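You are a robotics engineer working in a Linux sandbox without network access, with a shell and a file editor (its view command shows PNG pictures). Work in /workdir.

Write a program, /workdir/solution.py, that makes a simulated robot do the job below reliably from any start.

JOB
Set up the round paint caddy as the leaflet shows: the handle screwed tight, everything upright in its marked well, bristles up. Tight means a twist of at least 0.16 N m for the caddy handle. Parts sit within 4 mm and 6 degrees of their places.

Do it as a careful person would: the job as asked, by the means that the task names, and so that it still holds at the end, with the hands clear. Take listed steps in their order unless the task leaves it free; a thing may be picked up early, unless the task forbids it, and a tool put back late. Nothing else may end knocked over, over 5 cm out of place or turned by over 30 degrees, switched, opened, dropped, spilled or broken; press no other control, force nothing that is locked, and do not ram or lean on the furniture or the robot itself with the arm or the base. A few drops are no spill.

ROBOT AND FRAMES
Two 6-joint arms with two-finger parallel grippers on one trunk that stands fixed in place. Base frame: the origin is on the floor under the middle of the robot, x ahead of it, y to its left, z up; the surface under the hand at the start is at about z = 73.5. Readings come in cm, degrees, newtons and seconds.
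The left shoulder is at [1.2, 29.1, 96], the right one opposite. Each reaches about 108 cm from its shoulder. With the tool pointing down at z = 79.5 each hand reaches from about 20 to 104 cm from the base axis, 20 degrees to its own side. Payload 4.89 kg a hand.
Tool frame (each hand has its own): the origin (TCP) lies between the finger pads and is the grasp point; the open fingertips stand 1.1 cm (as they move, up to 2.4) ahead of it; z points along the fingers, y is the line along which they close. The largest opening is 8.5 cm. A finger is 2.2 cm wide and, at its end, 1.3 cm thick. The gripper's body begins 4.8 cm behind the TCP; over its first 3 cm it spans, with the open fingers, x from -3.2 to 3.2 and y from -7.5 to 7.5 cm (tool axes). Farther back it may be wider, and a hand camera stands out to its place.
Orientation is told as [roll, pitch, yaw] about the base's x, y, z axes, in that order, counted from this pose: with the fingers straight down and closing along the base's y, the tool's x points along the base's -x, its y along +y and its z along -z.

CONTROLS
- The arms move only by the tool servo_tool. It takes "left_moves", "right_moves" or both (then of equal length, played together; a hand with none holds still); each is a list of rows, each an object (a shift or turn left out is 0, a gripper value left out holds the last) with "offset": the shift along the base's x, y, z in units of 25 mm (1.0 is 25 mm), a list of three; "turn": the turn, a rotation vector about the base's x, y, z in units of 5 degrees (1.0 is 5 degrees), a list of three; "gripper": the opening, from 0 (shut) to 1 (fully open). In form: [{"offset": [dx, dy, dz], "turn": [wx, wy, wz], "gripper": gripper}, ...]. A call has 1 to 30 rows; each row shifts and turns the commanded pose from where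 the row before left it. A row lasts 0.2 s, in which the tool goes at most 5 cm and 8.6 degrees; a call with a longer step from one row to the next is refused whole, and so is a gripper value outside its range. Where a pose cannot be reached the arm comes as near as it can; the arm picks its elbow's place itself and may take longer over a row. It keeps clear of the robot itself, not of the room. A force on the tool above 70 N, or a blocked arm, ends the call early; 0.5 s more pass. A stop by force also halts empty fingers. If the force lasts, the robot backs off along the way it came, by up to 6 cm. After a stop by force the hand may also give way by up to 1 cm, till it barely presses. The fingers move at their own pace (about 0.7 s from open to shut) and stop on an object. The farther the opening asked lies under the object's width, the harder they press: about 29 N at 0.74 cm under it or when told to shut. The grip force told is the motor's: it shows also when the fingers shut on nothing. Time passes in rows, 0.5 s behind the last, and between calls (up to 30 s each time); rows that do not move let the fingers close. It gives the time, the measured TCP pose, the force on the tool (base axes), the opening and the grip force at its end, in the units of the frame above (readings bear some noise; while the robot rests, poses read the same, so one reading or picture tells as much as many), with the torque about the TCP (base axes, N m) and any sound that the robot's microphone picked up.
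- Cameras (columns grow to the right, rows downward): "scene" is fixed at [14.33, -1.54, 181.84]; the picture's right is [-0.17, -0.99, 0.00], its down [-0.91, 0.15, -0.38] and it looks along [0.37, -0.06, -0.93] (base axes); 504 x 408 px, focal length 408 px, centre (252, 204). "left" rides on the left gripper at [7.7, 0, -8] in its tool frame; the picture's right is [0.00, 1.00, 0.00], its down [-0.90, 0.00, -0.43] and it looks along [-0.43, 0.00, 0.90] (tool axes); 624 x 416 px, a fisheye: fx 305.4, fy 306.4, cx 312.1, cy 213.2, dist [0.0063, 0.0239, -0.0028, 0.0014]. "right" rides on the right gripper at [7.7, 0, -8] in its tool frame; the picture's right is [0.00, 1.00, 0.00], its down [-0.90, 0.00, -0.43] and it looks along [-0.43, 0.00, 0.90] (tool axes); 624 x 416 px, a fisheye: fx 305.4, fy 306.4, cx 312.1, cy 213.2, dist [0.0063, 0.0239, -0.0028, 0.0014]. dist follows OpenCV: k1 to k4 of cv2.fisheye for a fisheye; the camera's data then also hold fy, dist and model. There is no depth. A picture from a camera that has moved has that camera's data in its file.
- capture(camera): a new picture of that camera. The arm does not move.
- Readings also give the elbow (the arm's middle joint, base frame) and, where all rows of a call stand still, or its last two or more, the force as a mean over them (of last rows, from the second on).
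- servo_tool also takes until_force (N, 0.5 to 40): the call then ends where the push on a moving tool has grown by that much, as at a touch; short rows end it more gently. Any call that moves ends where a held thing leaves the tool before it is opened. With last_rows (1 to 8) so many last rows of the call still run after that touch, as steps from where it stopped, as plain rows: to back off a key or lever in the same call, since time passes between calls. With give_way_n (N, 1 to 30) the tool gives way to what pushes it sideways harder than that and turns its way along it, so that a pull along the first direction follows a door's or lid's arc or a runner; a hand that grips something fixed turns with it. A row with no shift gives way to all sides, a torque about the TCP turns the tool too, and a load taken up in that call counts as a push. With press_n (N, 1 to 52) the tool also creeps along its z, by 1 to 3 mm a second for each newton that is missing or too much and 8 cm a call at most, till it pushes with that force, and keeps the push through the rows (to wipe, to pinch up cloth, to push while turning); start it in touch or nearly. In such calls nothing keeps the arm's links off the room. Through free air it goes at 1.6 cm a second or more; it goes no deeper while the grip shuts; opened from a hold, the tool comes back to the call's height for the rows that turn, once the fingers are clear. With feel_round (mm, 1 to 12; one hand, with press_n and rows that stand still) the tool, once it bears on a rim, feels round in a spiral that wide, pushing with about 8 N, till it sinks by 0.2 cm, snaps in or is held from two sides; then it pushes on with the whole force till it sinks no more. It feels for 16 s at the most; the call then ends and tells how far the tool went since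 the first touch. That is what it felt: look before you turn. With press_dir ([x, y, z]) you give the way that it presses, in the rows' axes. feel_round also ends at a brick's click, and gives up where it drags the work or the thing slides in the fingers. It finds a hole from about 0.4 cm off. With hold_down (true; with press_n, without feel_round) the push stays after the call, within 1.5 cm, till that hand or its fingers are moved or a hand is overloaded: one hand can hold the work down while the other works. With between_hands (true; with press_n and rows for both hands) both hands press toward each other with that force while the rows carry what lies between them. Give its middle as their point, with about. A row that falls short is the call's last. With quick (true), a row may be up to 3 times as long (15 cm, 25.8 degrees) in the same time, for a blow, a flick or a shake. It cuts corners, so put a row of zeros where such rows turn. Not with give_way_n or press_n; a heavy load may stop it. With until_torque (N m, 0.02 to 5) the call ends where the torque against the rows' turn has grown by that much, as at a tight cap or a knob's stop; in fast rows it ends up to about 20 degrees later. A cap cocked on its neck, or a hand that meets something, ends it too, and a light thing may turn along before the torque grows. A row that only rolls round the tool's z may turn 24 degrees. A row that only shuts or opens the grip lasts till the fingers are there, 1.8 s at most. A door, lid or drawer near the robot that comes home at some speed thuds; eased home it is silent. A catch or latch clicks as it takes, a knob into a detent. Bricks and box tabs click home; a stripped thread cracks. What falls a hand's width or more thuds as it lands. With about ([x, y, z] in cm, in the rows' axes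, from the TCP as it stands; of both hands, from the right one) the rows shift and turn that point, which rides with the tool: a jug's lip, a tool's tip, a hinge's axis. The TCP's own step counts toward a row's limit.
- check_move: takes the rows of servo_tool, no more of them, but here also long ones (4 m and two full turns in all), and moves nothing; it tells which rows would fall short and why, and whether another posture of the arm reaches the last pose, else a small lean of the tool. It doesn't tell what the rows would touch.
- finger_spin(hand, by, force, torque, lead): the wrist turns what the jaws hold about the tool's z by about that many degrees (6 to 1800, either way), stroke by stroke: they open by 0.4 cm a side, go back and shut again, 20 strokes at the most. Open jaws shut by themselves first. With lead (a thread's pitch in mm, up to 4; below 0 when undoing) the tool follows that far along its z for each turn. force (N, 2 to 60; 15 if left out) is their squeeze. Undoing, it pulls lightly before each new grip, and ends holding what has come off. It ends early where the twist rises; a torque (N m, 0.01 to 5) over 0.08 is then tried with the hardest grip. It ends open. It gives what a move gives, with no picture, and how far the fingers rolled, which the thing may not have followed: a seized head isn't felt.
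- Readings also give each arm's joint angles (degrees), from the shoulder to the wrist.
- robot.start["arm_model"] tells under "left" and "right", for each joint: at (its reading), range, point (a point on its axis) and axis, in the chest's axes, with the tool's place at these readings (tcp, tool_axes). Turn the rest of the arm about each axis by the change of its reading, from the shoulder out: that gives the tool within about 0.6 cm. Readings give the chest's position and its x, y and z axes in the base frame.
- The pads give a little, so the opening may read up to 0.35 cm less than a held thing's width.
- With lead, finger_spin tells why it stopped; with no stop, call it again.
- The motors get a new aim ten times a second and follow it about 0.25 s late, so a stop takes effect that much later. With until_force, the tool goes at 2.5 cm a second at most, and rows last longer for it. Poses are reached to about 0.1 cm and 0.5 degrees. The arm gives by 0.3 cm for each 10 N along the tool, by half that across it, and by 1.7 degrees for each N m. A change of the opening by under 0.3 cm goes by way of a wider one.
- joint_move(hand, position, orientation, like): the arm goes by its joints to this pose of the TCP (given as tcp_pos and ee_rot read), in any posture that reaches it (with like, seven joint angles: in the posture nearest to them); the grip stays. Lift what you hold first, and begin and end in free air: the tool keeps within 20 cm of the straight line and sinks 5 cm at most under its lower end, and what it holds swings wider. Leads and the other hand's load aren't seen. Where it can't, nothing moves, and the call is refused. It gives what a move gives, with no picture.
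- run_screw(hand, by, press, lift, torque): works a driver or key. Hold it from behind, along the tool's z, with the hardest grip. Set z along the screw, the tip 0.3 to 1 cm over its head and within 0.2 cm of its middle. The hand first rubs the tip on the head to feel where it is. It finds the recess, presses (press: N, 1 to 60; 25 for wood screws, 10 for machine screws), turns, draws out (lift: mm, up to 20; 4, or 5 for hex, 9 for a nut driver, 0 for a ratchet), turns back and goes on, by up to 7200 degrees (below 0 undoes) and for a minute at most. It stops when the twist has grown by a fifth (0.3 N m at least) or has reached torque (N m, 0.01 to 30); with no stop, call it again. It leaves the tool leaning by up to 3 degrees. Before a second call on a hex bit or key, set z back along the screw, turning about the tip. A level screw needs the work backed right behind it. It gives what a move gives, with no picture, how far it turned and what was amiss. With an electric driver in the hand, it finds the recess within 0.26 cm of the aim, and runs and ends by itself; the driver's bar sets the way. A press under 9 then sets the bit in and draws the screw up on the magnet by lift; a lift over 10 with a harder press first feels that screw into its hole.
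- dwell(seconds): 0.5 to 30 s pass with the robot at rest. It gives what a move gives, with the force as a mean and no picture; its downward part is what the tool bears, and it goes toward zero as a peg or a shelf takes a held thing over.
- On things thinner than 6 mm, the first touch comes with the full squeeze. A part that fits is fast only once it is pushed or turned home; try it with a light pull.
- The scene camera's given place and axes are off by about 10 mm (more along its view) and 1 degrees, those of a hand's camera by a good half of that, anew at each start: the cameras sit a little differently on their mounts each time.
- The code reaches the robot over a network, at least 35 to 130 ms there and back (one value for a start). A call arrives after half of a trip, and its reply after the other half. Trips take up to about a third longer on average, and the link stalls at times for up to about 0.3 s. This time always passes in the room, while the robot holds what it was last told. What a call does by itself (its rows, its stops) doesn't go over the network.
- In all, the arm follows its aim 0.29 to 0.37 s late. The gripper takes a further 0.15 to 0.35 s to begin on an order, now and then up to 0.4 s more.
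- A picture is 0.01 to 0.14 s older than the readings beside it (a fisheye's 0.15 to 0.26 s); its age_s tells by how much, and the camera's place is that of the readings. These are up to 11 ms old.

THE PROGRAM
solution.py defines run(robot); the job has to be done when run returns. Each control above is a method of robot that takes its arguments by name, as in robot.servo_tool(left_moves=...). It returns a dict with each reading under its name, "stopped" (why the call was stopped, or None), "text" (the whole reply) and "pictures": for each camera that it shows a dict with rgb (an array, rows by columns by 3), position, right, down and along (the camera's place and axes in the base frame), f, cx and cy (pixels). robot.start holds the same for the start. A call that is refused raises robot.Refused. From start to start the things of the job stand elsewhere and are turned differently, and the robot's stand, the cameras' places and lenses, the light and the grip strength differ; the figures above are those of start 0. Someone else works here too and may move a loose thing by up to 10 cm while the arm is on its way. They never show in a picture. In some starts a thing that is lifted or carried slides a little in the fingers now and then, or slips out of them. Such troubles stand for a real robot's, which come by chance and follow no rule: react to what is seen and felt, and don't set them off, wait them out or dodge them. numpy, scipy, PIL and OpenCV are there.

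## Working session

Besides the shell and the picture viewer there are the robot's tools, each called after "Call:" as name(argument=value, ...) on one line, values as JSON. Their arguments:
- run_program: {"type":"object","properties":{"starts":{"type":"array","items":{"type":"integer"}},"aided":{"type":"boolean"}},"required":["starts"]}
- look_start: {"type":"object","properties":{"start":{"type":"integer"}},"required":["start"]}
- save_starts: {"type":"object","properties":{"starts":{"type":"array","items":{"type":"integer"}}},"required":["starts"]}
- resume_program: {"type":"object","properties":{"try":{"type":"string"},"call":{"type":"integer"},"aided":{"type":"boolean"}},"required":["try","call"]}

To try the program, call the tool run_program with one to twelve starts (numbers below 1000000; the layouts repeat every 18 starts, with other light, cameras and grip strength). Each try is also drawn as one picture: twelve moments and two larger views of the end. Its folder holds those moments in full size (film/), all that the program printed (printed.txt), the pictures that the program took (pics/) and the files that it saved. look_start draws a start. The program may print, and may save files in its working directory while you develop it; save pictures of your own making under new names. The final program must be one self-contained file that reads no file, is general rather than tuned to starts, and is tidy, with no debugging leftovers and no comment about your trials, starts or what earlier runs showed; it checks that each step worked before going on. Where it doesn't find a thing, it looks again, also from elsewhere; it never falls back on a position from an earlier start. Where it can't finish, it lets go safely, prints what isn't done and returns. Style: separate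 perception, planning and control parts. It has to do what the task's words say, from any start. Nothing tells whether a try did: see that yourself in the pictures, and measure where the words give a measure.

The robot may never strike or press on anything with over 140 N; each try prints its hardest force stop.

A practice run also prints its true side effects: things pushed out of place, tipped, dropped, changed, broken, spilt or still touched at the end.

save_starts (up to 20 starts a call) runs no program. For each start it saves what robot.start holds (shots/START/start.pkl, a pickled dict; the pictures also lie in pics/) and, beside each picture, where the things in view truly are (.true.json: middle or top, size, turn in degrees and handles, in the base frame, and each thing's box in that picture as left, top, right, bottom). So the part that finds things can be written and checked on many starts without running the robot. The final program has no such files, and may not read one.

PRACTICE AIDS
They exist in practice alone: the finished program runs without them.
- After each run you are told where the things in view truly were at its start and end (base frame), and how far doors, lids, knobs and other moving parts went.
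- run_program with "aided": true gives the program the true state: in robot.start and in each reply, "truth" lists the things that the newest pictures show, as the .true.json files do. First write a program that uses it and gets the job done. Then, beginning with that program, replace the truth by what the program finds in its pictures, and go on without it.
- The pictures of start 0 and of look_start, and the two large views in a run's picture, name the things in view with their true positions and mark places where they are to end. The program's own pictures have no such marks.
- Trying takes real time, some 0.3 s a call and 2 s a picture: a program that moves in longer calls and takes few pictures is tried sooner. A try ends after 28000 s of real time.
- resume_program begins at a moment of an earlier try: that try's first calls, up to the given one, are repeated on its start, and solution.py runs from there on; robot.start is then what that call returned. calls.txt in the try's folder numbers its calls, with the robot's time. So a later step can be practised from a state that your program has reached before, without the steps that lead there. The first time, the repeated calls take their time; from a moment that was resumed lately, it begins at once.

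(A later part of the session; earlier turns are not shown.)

```bash
cd /workdir && cat src/p3b_skills.py src/p4_job.py dev.py
```

```text
# ======================================================================================
# Control: skills
# ======================================================================================

SCREWING_TORQUE = 0.22              # N m; tight is 0.16
NUDGES = [np.zeros(3)] + [heading(angle) * size for size, angles in (
    (0.0, [0]), (0.17, [0, 180, 90, 270]), (0.3, [45, 225, 135, 315])) for angle in angles]


class Worker:
    """Moves the arms among the things of a scene, and keeps the scene up to date."""

    def __init__(self, body, scene):
        self.arms, self.scene = body.arms, scene
        self.table_colours = {}
        self.last_seen = {}         # part: the place around which to seek it

    def other(self, arm):
        return self.arms[OTHER[arm.hand]]

    # ---- looking

    def balance(self, view):
        scene = self.scene
        blockers = scene.blockers() + view.other_hand + self.arms[view.hand].carried()
        colour = table_colour(view, table_points(scene.corner, scene.caddy, 1.5), blockers)
        if colour is not None:
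            self.table_colours[view.hand] = colour
        if view.hand in self.table_colours:
            view.balance(self.table_colours[view.hand])
        return view

    def look(self, arm):
        return self.balance(arm.look())

    def look_around(self, target, count, distance=30.0):
        """Pictures of a place from several sides, taken with the free hand that is nearer to it."""
        views = []
        for hand in sorted(HANDS, key=lambda hand: -SIDE[hand] * target[1]):
            arm = self.arms[hand]
            if not arm.hold and len(views) < count:
                self.park(self.other(arm))
                sights = [(yaw, dip) for dip in (62, 80, 45) for yaw in (0, 50, -50, 95, -95)]
                for tool in vantages(hand, target, sights, distance, self.obstacles(arm)):
                    if len(views) < count and self.way(arm, tool, FULL_OPENING):
                        self.travel(arm, tool, FULL_OPENING)
                        views.append(self.look(arm))
        return views

    # ---- moving

    def obstacles(self, arm):
        other = self.other(arm)
        return (self.scene.things() + self.scene.supports() + arm_solids(other.hand, other.tool, other.opening)
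                + other.carried())

    def way(self, arm, goal, opening):
        """The corners of a clear way to the goal, or None."""
        avoid = [] if arm.hold and not self.scene.missing else [self.scene.headroom()]
        terms = (opening, self.obstacles(arm), avoid, arm.hold.load if arm.hold else None)
        way = route(arm.hand, arm.aim, goal, *terms)
        for stop in (Pose((52.0, SIDE[arm.hand] * 25.0, 110.0), FINGERS_DOWN), parked(arm.hand)):
            if not way:
                legs = route(arm.hand, arm.aim, stop, *terms), route(arm.hand, stop, goal, *terms)
                way = legs[0] + legs[1] if all(legs) else None
        return way

    def travel(self, arm, goal, opening=None):
        way = self.way(arm, goal, arm.opening if opening is None else opening)
        if not way:
            raise Trouble(f"the {arm.hand} hand has no clear way")
        corners = [b for a, b in zip([arm.aim] + way, way) if not same_pose(a, b)]
        self.go(arm, *(corners or [goal]), stride=2.5 if arm.hold else 4.0, opening=opening)

    def go(self, arm, *goals, **options):
        stopped = arm.move(*goals, **options)
        self.check_load(arm)
        if stopped:
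            raise Trouble(f"the {arm.hand} hand was stopped: {stopped}")

    def park(self, arm):
        if not arm.hold and not same_pose(arm.aim, parked(arm.hand)):
            self.travel(arm, parked(arm.hand))

    # ---- holding

    def check_load(self, arm):
        if arm.hold and arm.opening < 0.3:
            part, pose = arm.hold.part, arm.tool @ arm.hold.held
            arm.hold = None
            self.lose(part, pose @ (Z * part.height / 2))
            raise Trouble(f"the {part.name} slipped out of the fingers")

    def lose(self, part, place):
        self.scene.forget(part)
        self.scene.missing.add(part)
        self.last_seen[part] = place

    def close_on(self, arm, hold):
        """Comes in along the fingers and shuts them on a part. It backs out if they meet anything else."""
        standoff = hold.tool.drawn_back(STANDOFF)
        arm.settle(standoff)
        arm.move(hold.tool.drawn_back(0.8), stride=0.5, until_force=4.0)
        if length(arm.tool.place - hold.tool.place) < 1.1:
            arm.settle(hold.tool.drawn_back(0.8))
            arm.move(hold.tool, stride=0.2, until_force=4.0)
        if length(arm.tool.place - hold.tool.place) < 0.35:
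            arm.grip(0.0)
            if max(0.3, hold.width - 0.6) < arm.opening < hold.width + 0.4:
                arm.hold = Hold(arm.hand, hold.part, hold.pose, arm.tool)
                return
            arm.grip(hold.opening)
        arm.move(standoff, stride=1.5)
        raise Trouble(f"the fingers did not get hold of the {hold.part.name}")

    def release(self, arm, hold):
        """Lets go of a part and backs away from it."""
        arm.grip(hold.opening)
        arm.hold = None
        self.go(arm, arm.aim.drawn_back(STANDOFF), stride=1.5)

    def sight_load(self, arm, view):
        """Notes how the hand's own camera sees its load, to tell later whether it has slid."""
        arm.sighted = fit_held([view], arm.hold.part, view.tool, arm.hold.held, SMALL_SLACK, self.scene.blockers())

    def has_slid(self, arm, view):
        part, (before, share_before) = arm.hold.part, arm.sighted
        now, share = fit_held([view], part, view.tool, before, SMALL_SLACK, self.scene.blockers())
        return share < 0.65 * share_before or picture_shift(view, part, before, now) > 2.5

    def measure_load(self, arm, side_view):
        """Finds anew how a part sits in the fingers, from the hand's own picture and one from the side."""
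        hold, view = arm.hold, self.look(arm)
        held, share = locate_held([view, side_view], hold.part, view.tool, hold.held, self.scene.blockers())
        if share < 0.35:
            raise Trouble(f"the {hold.part.name} cannot be made out in the fingers")
        arm.hold = Hold(arm.hand, hold.part, view.tool @ held, view.tool)
        self.sight_load(arm, view)

    def show_load(self, arm):
        """Lets the other hand look at the load from the side."""
        other = self.other(arm)
        shown, watching = plan_showing(self.scene, arm.hold)
        self.travel(arm, shown)
        self.travel(other, watching, FULL_OPENING)
        self.measure_load(arm, self.look(other))
        self.park(other)

    # ---- the steps of a transfer

    def pick(self, plan):
        arm, part, scene = self.arms[plan.hand], plan.part, self.scene
        self.park(self.other(arm))
        self.travel(arm, plan.tool.drawn_back(STANDOFF), plan.opening)
        self.last_seen[part] = plan.pose @ (Z * part.height / 2)
        recheck(scene, [self.look(arm)], part)
        if part in scene.missing:
            raise Trouble(f"the {part.name} is no longer where it was")
        pose = scene.loose[part]
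        hold = Hold(arm.hand, part, pose, pose @ plan.pose.inverse() @ plan.tool)
        if not best_hold(scene, [hold]):
            raise Trouble(f"there is no room for the fingers at the {part.name}")
        self.close_on(arm, hold)
        scene.forget(part)
        self.sight_load(arm, self.look(arm))
        self.go(arm, lifted(scene, hold), stride=0.6)

    def pass_over(self, giver):
        """Passes a brush to the other hand. Gives that arm."""
        taker, meeting = self.other(giver), plan_meeting(self.scene, giver.hold)
        if not meeting:
            raise Trouble(f"the {giver.hold.part.name} cannot be passed to the other hand")
        give, take = meeting
        self.travel(giver, give.tool)
        self.travel(taker, take.tool.drawn_back(STANDOFF), take.opening)
        self.measure_load(giver, self.look(taker))
        pose = giver.tool @ giver.hold.held
        self.close_on(taker, Hold(taker.hand, take.part, pose, pose @ give.pose.inverse() @ take.tool))
        giver.grip(4.5)
        giver.hold = None
        self.go(giver, giver.aim.drawn_back(STANDOFF + 1.5), stride=1.5)
        self.check_load(taker)
        self.measure_load(taker, self.look(giver))
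        self.park(giver)
        return taker

    def set_down(self, arm, pose):
        part, place = arm.hold.part, setting_down(self.scene, arm.hold, pose)
        if not place:
            raise Trouble(f"the {part.name} cannot be set down there")
        self.travel(arm, place.tool.shifted(Z * HOVER))
        if not part.is_brush and self.has_slid(arm, self.look(arm)):
            self.show_load(arm)
            return self.set_down(arm, pose)
        arm.move(place.tool.shifted(-0.2 * Z), stride=0.15, until_force=3.0)
        self.check_load(arm)
        self.scene.note(part, pose)
        self.last_seen[part] = pose @ (Z * part.height / 2)
        self.release(arm, place)
        recheck(self.scene, [self.look(arm)], part)

    def hover_over_seat(self, arm):
        """Brings the load over its seat, and makes sure of where both are. Gives the hold at the seat."""
        scene = self.scene
        for _ in range(5):
            place = seating(scene, arm.hold)
            if not place:
                break
            self.travel(arm, lifted(scene, place))
            view = self.look(arm)
            before = scene.caddy
            if not track_caddy(scene, view, arm.carried()):
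                self.find_caddy()
            elif self.has_slid(arm, view):
                self.show_load(arm)
            else:
                return arm.hold.at(scene.caddy @ before.inverse() @ place.pose)
        raise Trouble(f"the {arm.hold.part.name} cannot be brought over its place")

    def find_caddy(self):
        if not relocate_caddy(self.scene, self.look_around(self.scene.caddy.place, 3, 36.0)):
            raise Trouble("the caddy cannot be found again")
        for arm in self.arms.values():
            self.park(arm)

    def lower(self, arm, seat, depth):
        """Lowers the load gently through the last `depth` to the tool pose `seat`. Gives how far above it it ends."""
        arm.settle(seat.shifted(Z * (depth + 0.5)), arm.hold.held.place)
        rows = arm.rows_to(seat.shifted(Z * (depth - 0.6)), 0.1) + arm.rows_to(seat, 0.25 if depth > 2.0 else 0.1)
        stopped, left = arm.play(rows, until_force=3.0), depth
        while stopped and 0.25 < (arm.tool.place - seat.place)[2] < left - 0.35:
            left = (arm.tool.place - seat.place)[2]
            stopped = arm.move(arm.aim.at_height(seat.place[2]), stride=0.15, until_force=4.0)
        self.check_load(arm)
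        return (arm.tool.place - seat.place)[2]

    def insert(self, arm):
        """Lowers the load into its well or onto the stud; where it bears on the rim, it is lifted and tried anew."""
        part = arm.hold.part
        depth, enough = (STUD_HEIGHT, 0.85) if part is HANDLE else (WELL_DEPTH, 1.2)
        for attempt, nudge in enumerate(NUDGES):
            if attempt == 2:
                self.show_load(arm)
            place = self.hover_over_seat(arm)
            if self.lower(arm, place.tool.shifted(nudge @ place.pose.axes.T), depth) < enough:
                return place
            self.go(arm, lifted(self.scene, place), stride=1.0)
        raise Trouble(f"the {part.name} does not go into its place")

    def seat(self, arm):
        """Puts the load in its place, lets go, and looks whether it sits there."""
        part, scene = arm.hold.part, self.scene
        place = self.insert(arm)
        scene.note_seated(part)
        if part is HANDLE:
            arm.hold = None
            tight = any(arm.spin(1800.0, SCREWING_TORQUE) for _ in range(4))
            self.go(arm, Pose(arm.aim.place, place.tool.axes).drawn_back(STANDOFF), stride=2.0)
            if not tight:
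                self.lose(part, scene.caddy.place)
                raise Trouble("the handle does not get tight")
        else:
            self.release(arm, place)
        if not sits_well(scene, [self.look(arm)], part):
            if not sits_well(scene, self.look_around(place.pose @ (Z * part.height / 2), 3, 24.0), part):
                self.lose(part, place.pose.place)
                raise Trouble(f"the {part.name} does not sit in its place")

    def put_away(self, arm):
        """Leaves the load on bare table."""
        for pose in resting_poses(self.scene, arm.hold.part):
            if arm.hold and setting_down(self.scene, arm.hold, pose):
                try:
                    self.set_down(arm, pose)
                except Trouble as trouble:
                    print(f"Setting down: {trouble}.")


# ======================================================================================
# The job
# ======================================================================================

OVERVIEWS = (((-4, 27, 36), 0, 84), ((-24, 20, 32), 0, 58), ((-22, 42, 34), 0, 62))
CLOSE_UPS = (((-11, 0, 20), 0, 60), ((-8, -10, 24), 60, 58), ((-8, 10, 24), -60, 58))


def survey_poses(hand, caddy, sights):
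    """Tool poses for sights that are given for the left camera: its place from the caddy, its yaw and its dip."""
    mirror = np.array([1.0, SIDE[hand], 1.0])
    for offset, yaw, dip in sights:
        tool = camera_pose(caddy.place + offset * mirror, yaw * SIDE[hand], dip)
        inward = unit((BASE_AXIS * mirror - tool.place) * (1.0, 1.0, 0.0)) * np.sign(posture(hand, tool).stretch - 50.0)
        nearer = (tool.shifted(inward * distance) for distance in np.arange(0.0, 20.0, 2.0))
        yield from [tool for tool in nearer if strain(hand, tool) < np.inf][:1]


def first_look(body):
    """Finds the caddy and the table from above the things. Gives the scene and the pictures."""
    for arm in body.arms.values():
        arm.move(arm.aim.at_height(max(arm.aim.place[2], 107.0)), parked(arm.hand), opening=FULL_OPENING)
    arm, views = body.arms["left"], []
    for place in ((52, 8, 114), (52, -14, 114), (46, 26, 116), (58, -2, 120)):
        arm.move(camera_pose(place, 0, 68))
        views.append(arm.look())
        caddy, match = spot_caddy(views[-1:], (42, -35), (98, 35))
        if match > 0.5:
            for tool in survey_poses("left", caddy, OVERVIEWS):
                arm.move(tool)
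                views.append(arm.look())
            corner, contrast = find_corner(views, caddy)
            if contrast > 0.08:
                return Scene(corner, caddy), views
    raise Trouble("the caddy and the table's edges cannot be made out")


def survey(worker, views):
    """Looks at the table with both hands, calibrates their cameras on the caddy and finds the parts."""
    scene = worker.scene
    for count, (hand, sights) in enumerate((("left", CLOSE_UPS), ("right", OVERVIEWS[::-1] + CLOSE_UPS)), 1):
        arm = worker.arms[hand]
        worker.park(worker.other(arm))
        for tool in survey_poses(hand, scene.caddy, sights):
            if worker.way(arm, tool, FULL_OPENING):
                worker.travel(arm, tool)
                views.append(arm.look())
        scene.caddy, share = fit_caddy(views, scene.caddy, calibrate=HANDS[:count], reaches=(20, 14, 8, 5, 3, 2))
    if share < 0.6:
        raise Trouble("the caddy does not look the same in all pictures")
    scene.corner = find_corner([view for view in views if view.hand == "left"], scene.caddy)[0]
    views = [worker.balance(view) for view in views]
    find_missing(scene, views)
    recheck(scene, views)
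    scene.note_rest()


def seek(worker, part):
    """Looks for a missing part around where it was last, then over the whole table."""
    scene = worker.scene
    places = [scene.corner @ (16.0, y, 3.0) for y in (-60.0, -88.0, -32.0, -108.0, -12.0)]
    if part in worker.last_seen:
        near = np.r_[worker.last_seen[part][:2], TABLE_Z + 3.0]
        places = [near] + sorted(places, key=lambda place: length(place - near))
    for place in places:
        views = worker.look_around(place, 4)
        recheck(scene, views)
        find_missing(scene, views, place)
        if part not in scene.missing:
            return
    raise Trouble(f"the {part.name} cannot be found")


def install(worker, part):
    """Brings one part to its place, whatever happens to it on the way."""
    scene = worker.scene
    for _ in range(10):
        try:
            if part in scene.missing:
                seek(worker, part)
            pick, resting = plan_transfer(scene, part)
            worker.pick(pick)
            arm = worker.arms[pick.hand]
            if resting:
                worker.set_down(arm, resting)
            else:
                worker.seat(worker.pass_over(arm) if part.is_brush else arm)
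                return
        except Trouble as trouble:
            print(f"Trying again: {trouble}.")
            empty_hands(worker)
    raise Trouble(f"the {part.name} could not be put in its place")


def empty_hands(worker):
    for arm in worker.arms.values():
        if arm.hold:
            worker.park(worker.other(arm))
            worker.put_away(arm)


def misplaced(worker):
    """Looks the caddy over from several sides. Gives the parts that do not sit in their wells."""
    scene = worker.scene
    views = worker.look_around(scene.caddy.place + 3.0 * Z, 5, 32.0)
    return [part for part in PARTS[1:] if not sits_well(scene, views, part)]


def run(robot):
    body, worker = Body(robot), None
    try:
        scene, views = first_look(body)
        worker = Worker(body, scene)
        survey(worker, views)
        for _ in range(3):
            for part in PARTS:
                if part not in scene.seated:
                    install(worker, part)
            for part in misplaced(worker):
                worker.lose(part, scene.pose_of(part).place)
            if not scene.missing:
                break
    except Trouble as trouble:
        print(f"Giving up: {trouble}.")
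    if worker:
        try:
            empty_hands(worker)
            for arm in body.arms.values():
                worker.park(arm)
        except Trouble as trouble:
            print(f"The hands could not be parked: {trouble}.")
    undone = [part.name for part in PARTS if not worker or part not in worker.scene.seated]
    print(f"Not done: {', '.join(undone)}." if undone else "The caddy is set up.")


import pickle, sys, time, traceback
np.set_printoptions(precision=2, suppress=True, linewidth=200)
LOG = open('log.txt', 'w'); VIEWS = []; STATE = {'n': 0}
def log(*a):
    print(f"[{STATE['n']}]", *a, file=LOG); LOG.flush()
def pk(p): return None if p is None else (p.place, p.axes)
def truth_of(part):
    return next((t for t in STATE.get('truth', []) if all(w in t['name'] for w in part.name.split())), None)
def tr(part):
    t = truth_of(part); return '' if not t else f"TRUE {t['centre']} tilt {t['tilt']} yaw {t['yaw']}"
def rd(arm):
    return f"{arm.hand[0]} {arm.tool.place} {arm.reading('ee_rot')} F{arm.reading('wrist_force')} o{arm.opening}"
def wrap(owner, name, after=None, before=None):
    f = getattr(owner, name) if not isinstance(owner, dict) else owner[name]
    def g(*a, **k):
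        if before: before(*a, **k)
        r = f(*a, **k)
        if after: after(r, *a, **k)
        return r
    owner.__setitem__(name, g) if isinstance(owner, dict) else setattr(owner, name, g)
G = globals()
def _call(r, body, control, **k):
    STATE['n'] += 1; STATE['body'] = body
    if 'truth' in body.state: STATE['truth'] = body.state['truth']
    snd = [l for l in body.state['text'].split('\n') if 'sound' in l.lower() or 'hear' in l.lower()]
    if r or snd or control == 'finger_spin':
        hand = k.get('hand') or ('left' if 'left_moves' in k else 'right')
        log('  stop', control, str(r)[:70], snd, rd(body.arms[hand]), body.state['text'].split('chest axes')[-1][55:300] if control == 'finger_spin' else '')
wrap(Body, 'call', _call)
def _look(view, arm):
    STATE['n'] += 1; w = STATE.get('worker'); sc = w and w.scene
    view.index = len(VIEWS); VIEWS.append((view, dict(tag=sys._getframe(2).f_code.co_name + '/' + sys._getframe(3).f_code.co_name, n=STATE['n'],
        holds={h: (a.hold.part.name, pk(a.hold.held), pk(a.tool)) for h, a in arm.body.arms.items() if a.hold}, other=(pk(arm.body.arms[OTHER[arm.hand]].tool), arm.body.arms[OTHER[arm.hand]].opening),
        scene=sc and dict(corner=pk(sc.corner), caddy=pk(sc.caddy), loose={p.name: pk(q) for p, q in sc.loose.items()}, seated=[p.name for p in sc.seated], missing=[p.name for p in sc.missing]))))
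wrap(Arm, 'look', _look)
wrap(Worker, '__init__', lambda r, w, *a: STATE.update(worker=w))
def ix(views): return 'v' + ','.join(str(v.index) for v in views)
def mid(part, pose): return pose @ (Z * part.height / 2)
wrap(G, 'plan_transfer', lambda r, sc, p: log('PLAN', p.name, r[0].hand, 'lean %.0f cost %.1f' % (angle_between(r[0].held.z, -Z), r[0].cost), 'relay %s' % r[1].place if r[1] else '', 't', STATE['body'].state['clock'], 'cpu %.0f' % time.process_time()))
def _recheck(r, sc, views, wanted=None):
    log(' recheck', ix(views), 'missing', [p.name for p in sc.missing], *(() if not wanted else (mid(wanted, sc.loose[wanted]), 'moved', sc.loose[wanted].place - STATE['was'], 'q %.2f' % STATE['q'][wanted], tr(wanted))))
wrap(G, 'recheck', _recheck, lambda sc, views, wanted=None: STATE.update(was=wanted and sc.loose[wanted].place))
wrap(G, 'examine', lambda r, views, part, *a: STATE.setdefault('q', {}).update({part: r[1]}))
wrap(G, 'find_missing', lambda r, sc, views, near=None: log(' find_missing', ix(views), 'missing', [p.name for p in sc.missing], {p.name: (mid(p, sc.loose[p]).round(1).tolist(), round(sc.loose[p].z[2], 2)) for p in STATE['miss'] if p not in sc.missing and len(STATE['miss']) < 12}), lambda sc, *a: STATE.update(miss=set(sc.missing)))
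wrap(G, 'fit_caddy', lambda r, views, caddy, *a, **k: log(' caddy', ix(views), r[0].place[:2], '%.2f' % bearing(r[0].x), 'share %.2f' % r[1]))
def _held(r, views, part, tool, held, slack, blockers=None):
    log('  held', ix(views), slack if blockers is not None else 'LOCATE', 'foot', r[0].place, 'd', r[0].place - held.place, 'swing %.1f' % turn_vector(turn_onto(held.z, r[0].z))[1], 'share %.2f' % r[1], 'px %.1f' % picture_shift(views[0], part, held, r[0]), 'mid', mid(part, tool @ held), mid(part, tool @ r[0]), tr(part))
wrap(G, 'fit_held', lambda r, views, *a: _held(r, views, *a) if len(views) == 1 else None)
wrap(G, 'locate_held', _held)
wrap(G, 'seat_error', lambda r, sc, views, p: log(' seat', p.name, ix(views), np.array(r), mid(p, sc.pose_of(p)), tr(p)))
wrap(Worker, 'lower', lambda r, w, arm, seat, depth: log(' lower left %.2f' % r, 'err', arm.tool @ arm.hold.held.place - seat @ arm.hold.held.place, rd(arm)))
wrap(Worker, 'close_on', lambda r, w, arm, hold: log(' grip', rd(arm), 'width %.2f' % hold.width, 'err', hold.tool.inverse() @ arm.tool.place))
for _n in ('show_load', 'put_away', 'find_caddy', 'pass_over', 'set_down'):
    wrap(Worker, _n, None, lambda *a, _n=_n: log(_n.upper()))
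_print = print
def print(*a, **k):
    _print(*a, **k)
    if 'file' not in k: log('>>>', *a)
_run = run
def run(robot):
    try: _run(robot)
    except BaseException: log(traceback.format_exc()); raise
    finally:
        log('END t', STATE['body'].state['clock'], 'cpu %.0f' % time.process_time())
        pickle.dump(dict(mounts={h: a.mount for h, a in STATE['body'].arms.items()}, views=[dict(tag=e['tag'], extra=e, hand=v.hand, tool=pk(v.tool), opening=v.opening, gain=v.gain,
            picture=dict(rgb=v.rgb.astype(np.uint8), position=v.nominal.place, right=v.nominal.x, down=v.nominal.y, along=v.nominal.z, f=v.focal[0], fy=v.focal[1], cx=v.centre[0], cy=v.centre[1], dist=v.distortion)) for v, e in VIEWS]), open('log.pkl', 'wb'))
```

```bash
cd /workdir && cat runs/011_start0/log.txt | tail -20; cat runs/011_start0/printed.txt; ls runs/011_start0/pics | wc -l; echo ----; tail -30 runs/011_start1/log.txt; tail -5 runs/011_start1/calls.txt; cat runs/011_start1/printed.txt; free -g; cat off.py
```

```text
[480]  find_missing v110,111,112,113 missing ['wide brush'] {}
[492]  recheck v114,115,116,117 missing ['wide brush']
[492]  find_missing v114,115,116,117 missing ['wide brush'] {}
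[505]  recheck v118,119,120,121 missing ['wide brush']
[505]  find_missing v118,119,120,121 missing ['wide brush'] {}
[518]  recheck v122,123,124,125 missing ['wide brush']
[518]  find_missing v122,123,124,125 missing ['wide brush'] {}
[531]  recheck v126,127,128,129 missing ['wide brush']
[531]  find_missing v126,127,128,129 missing ['wide brush'] {}
[543]  recheck v130,131,132,133 missing ['wide brush']
[543]  find_missing v130,131,132,133 missing ['wide brush'] {}
[543] >>> Trying again: the wide brush cannot be found.
[556]  recheck v134,135,136,137 missing ['wide brush']
[556]  find_missing v134,135,136,137 missing ['wide brush'] {}
[568]  recheck v138,139,140,141 missing ['wide brush']
[568]  find_missing v138,139,140,141 missing ['wide brush'] {}
[581]  recheck v142,143,144,145 missing ['wide brush']
[581]  find_missing v142,143,144,145 missing ['wide brush'] {}
[594]  recheck v146,147,148,149 missing ['wide brush']
[594]  find_missing v146,147,148,149 missing ['wide brush'] {}
Trying again: the base coat jar slipped out of the fingers.
Trying again: the wide brush cannot be brought over its place.
Trying again: the wide brush cannot be found.
Trying again: the wide brush cannot be found.
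314
----
[230]  find_missing v50,51,52,53 missing ['pearl metallic'] {}
[230] PLAN gold glitter left lean 0 cost 0.5  t 584.8 cpu 98
[234]  recheck v54 missing ['pearl metallic'] [ 58.93 -21.49  79.3 ] moved [0.04 0.04 0.  ] q 0.29 TRUE [59.0, -21.6, 79.3] tilt 0 yaw -149.0
[242]  grip l [ 58.9  -21.51  80.74] [  0.   -0.3 -45.1] F[-0.2  0.1 -0.5] o3.4 width 3.36 err [ 0.01 -0.03  0.06]
[244]   held v55 (0.25, 0.25, 2.0) foot [ 0.07 -0.    7.2 ] d [ 0.05 -0.   -0.04] swing -1.3 share 0.64 px 4.1 mid [ 58.91 -21.51  79.3 ] [ 58.78 -21.38  79.34] TRUE [58.9, -21.5, 79.3] tilt 0 yaw -149.0
[249]  caddy v56 [69.9  10.17] -92.10 share 0.99
[249]   held v56 (0.25, 0.25, 2.0) foot [ 0.19 -0.    7.16] d [ 0.12 -0.   -0.04] swing 0.6 share 0.80 px 1.6 mid [61.9  15.35 86.03] [61.84 15.37 86.07] TRUE [62.1, 15.3, 86.0] tilt 0 yaw -122.0
[252]   stop servo_tool stopped in row 21 (left hand): the force on the tool changed by as muc [] l [61.99 15.32 83.28] [ -0.1  -0.4 -18.4] F[-0.1 -0.9  0. ] o3.4 
[253]  lower left -0.03 err [-0.01  0.   -0.03] l [62.01 15.32 81.91] [ -0.1  -0.3 -18.4] F[0.2 0.6 0.2] o3.4
[257]  seat gold glitter v57 [0.13 0.   0.29] [62.03 15.3  80.5 ] TRUE [62.0, 15.3, 80.5] tilt 0 yaw -122.0
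[257] PLAN silver glitter left lean 0 cost 0.6  t 646.5 cpu 103
[260]  recheck v58 missing ['pearl metallic'] [57.39 33.5  79.3 ] moved [-0.02 -0.16  0.  ] q 0.52 TRUE [57.5, 33.5, 79.3] tilt 0 yaw 127.0
[267]  grip l [57.32 33.6  80.76] [ 0.  -0.1 44.9] F[-0.9 -0.1  1.2] o3.42 width 3.36 err [-0.02  0.12  0.04]
[269]   held v59 (0.25, 0.25, 2.0) foot [-0.01 -0.    7.33] d [-0.04 -0.    0.07] swing -0.6 share 0.55 px 3.4 mid [57.3  33.58 79.3 ] [57.29 33.57 79.23] TRUE [57.4, 33.7, 79.3] tilt 0 yaw 126.0
[273]  caddy v60 [69.87 10.15] -92.19 share 0.99
[273]   held v60 (0.25, 0.25, 2.0) foot [ 0.17 -0.    7.19] d [ 0.18 -0.   -0.14] swing 0.0 share 0.71 px 1.8 mid [65.8  18.57 85.8 ] [65.64 18.49 85.93] TRUE [65.9, 18.6, 85.9] tilt 0 yaw 107.0
[276]   stop servo_tool stopped in row 18 (left hand): the force on the tool changed by as muc [] l [65.84 18.71 84.1 ] [-0.1  0.3 25.8] F[-0.2 -0.8 -1. ] o3.42 
[277]   stop servo_tool stopped in row 10 (left hand): the force on the tool changed by as muc [] l [65.8  18.74 83.15] [-0.5  0.4 25.8] F[-0.2 -0.5 -0.3] o3.42 
[278]   stop servo_tool stopped in row 10 (left hand): the force on the tool changed by as muc [] l [65.84 18.66 82.03] [ 0.1  0.1 25.8] F[ 0.2 -1.1 -0.4] o3.42 
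[278]  lower left 0.07 err [0.01 0.04 0.07] l [65.84 18.66 82.03] [ 0.1  0.1 25.8] F[ 0.2 -1.1 -0.4] o3.42
[282]  seat silver glitter v61 [0.03 0.   0.49] [65.78 18.61 80.5 ] TRUE [65.9, 18.7, 80.5] tilt 0 yaw 107.0
[294]  recheck v62,63,64,65 missing ['pearl metallic']
[294]  find_missing v62,63,64,65 missing ['pearl metallic'] {}
[307]  recheck v66,67,68,69 missing ['pearl metallic']
[307]  find_missing v66,67,68,69 missing ['pearl metallic'] {}
[320]  recheck v70,71,72,73 missing []
[320]  find_missing v70,71,72,73 missing [] {}
[320] PLAN pearl metallic left lean 0 cost 0.5  t 779.5 cpu 132
[323]  recheck v74 missing [] [57.44 41.19 78.6 ] moved [-0.    0.02  0.  ] q 0.57 TRUE [57.5, 41.2, 78.6] tilt 0 yaw -107.0
[329]  grip l [57.49 41.13 80.83] [-0.4 -0.2 14.6] F[ 0.   1.3 -0.4] o3.44 width 3.36 err [-0.03 -0.07 -0.03]
327 807.3 s servo_tool
328 811.5 s servo_tool
329 813.7 s servo_tool
330 815.2 s dwell
331 815.3 s capture
Trying again: the mixing beaker is no longer where it was.
Trying again: the mixing beaker is no longer where it was.
               total        used        free      shared  buff/cache   available
Mem:               3           0           3           0           0           3
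Swap:              0           0           0
"""offline helpers"""
import glob,pickle,lay,vz,sys
src=''.join(open(f).read() for f in sorted(glob.glob('/workdir/src/p[0-2]*.py')))
exec(compile(src,'src','exec'))
np.set_printoptions(precision=2, suppress=True, linewidth=160)
def load(run):
    d=pickle.load(open(run+'/log.pkl','rb')); V=[]
    for v in d['views']:
        m=d['mounts'][v['hand']] if 'mounts' in d else v['mount']
        w=View(v['picture'],v['hand'],Pose(*v['tool']),v['opening'],m); w.tag=v['tag']; w.gain=v['gain']; w.extra=v.get('extra'); V.append(w)
    d['V']=V; d['start']=int(run.split('start')[1].strip('/')); d['T']=lay.things(d['start']%18)
    if 'caddy' in d: d['caddy']=Pose(*d['caddy'])
    return d
def true_pose(T,part):
    t=next(t for k,t in T.items() if all(w in k for w in part.name.split()))
    if part.is_brush:
        a=heading(t['yaw']-90); return Pose(np.array(t['centre'])-8.4*a,axes_from(a,np.cross(a,Z)))
    return Pose(t['centre'][:2]+[TABLE_Z])
def crop(view,c,size,res=0.05,up=Z):
    cam=view.camera().place; n=unit(cam-c); u=unit(np.cross(up,n)); w=np.cross(u,n)
    a,b=np.meshgrid(np.arange(-size[0]/2,size[0]/2,res),np.arange(-size[1]/2,size[1]/2,res))
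    m=view.project(c+a[...,None]*u+b[...,None]*w).astype(np.float32)
    return cv2.remap(view.rgb.astype(np.uint8),m[...,0],m[...,1],cv2.INTER_CUBIC)
SURV=sorted(glob.glob('/workdir/runs/010_*'))+['/workdir/runs/009_start1']
def prep(d):
    d['corner'],d['contrast']=find_corner([v for v in d['V'][:7]],d['caddy'])
    pts=table_points(d['corner'],d['caddy'],1.5); bl=[rod(d['caddy'].place,d['caddy'].place-4.4*Z,13.2)]
    for v in d['V']:
        c=table_colour(v,pts,bl)
        last=c if c is not None else last; v.balance(last)
    d['P']={p:true_pose(d['T'],p) for p in PARTS}
    return d
def blockers_of(d,but=None):
    return [rod(d['caddy'].place,d['caddy'].place-4.4*Z,13.2)]+[s.moved(P) for p,P in d['P'].items() if p is not but for s in p.solids()]
CORN={}
def true_scene(L):
    T=lay.things(L); c=T['round paint caddy']; caddy=caddy_pose(*c['centre'][:2],c['yaw'])
    corner=Pose(pickle.load(open('/workdir/corners.pkl','rb'))[L])
    sc=Scene(corner,caddy)
    for p in PARTS: sc.note(p,true_pose(T,p))
    sc.note_rest(); return sc
```

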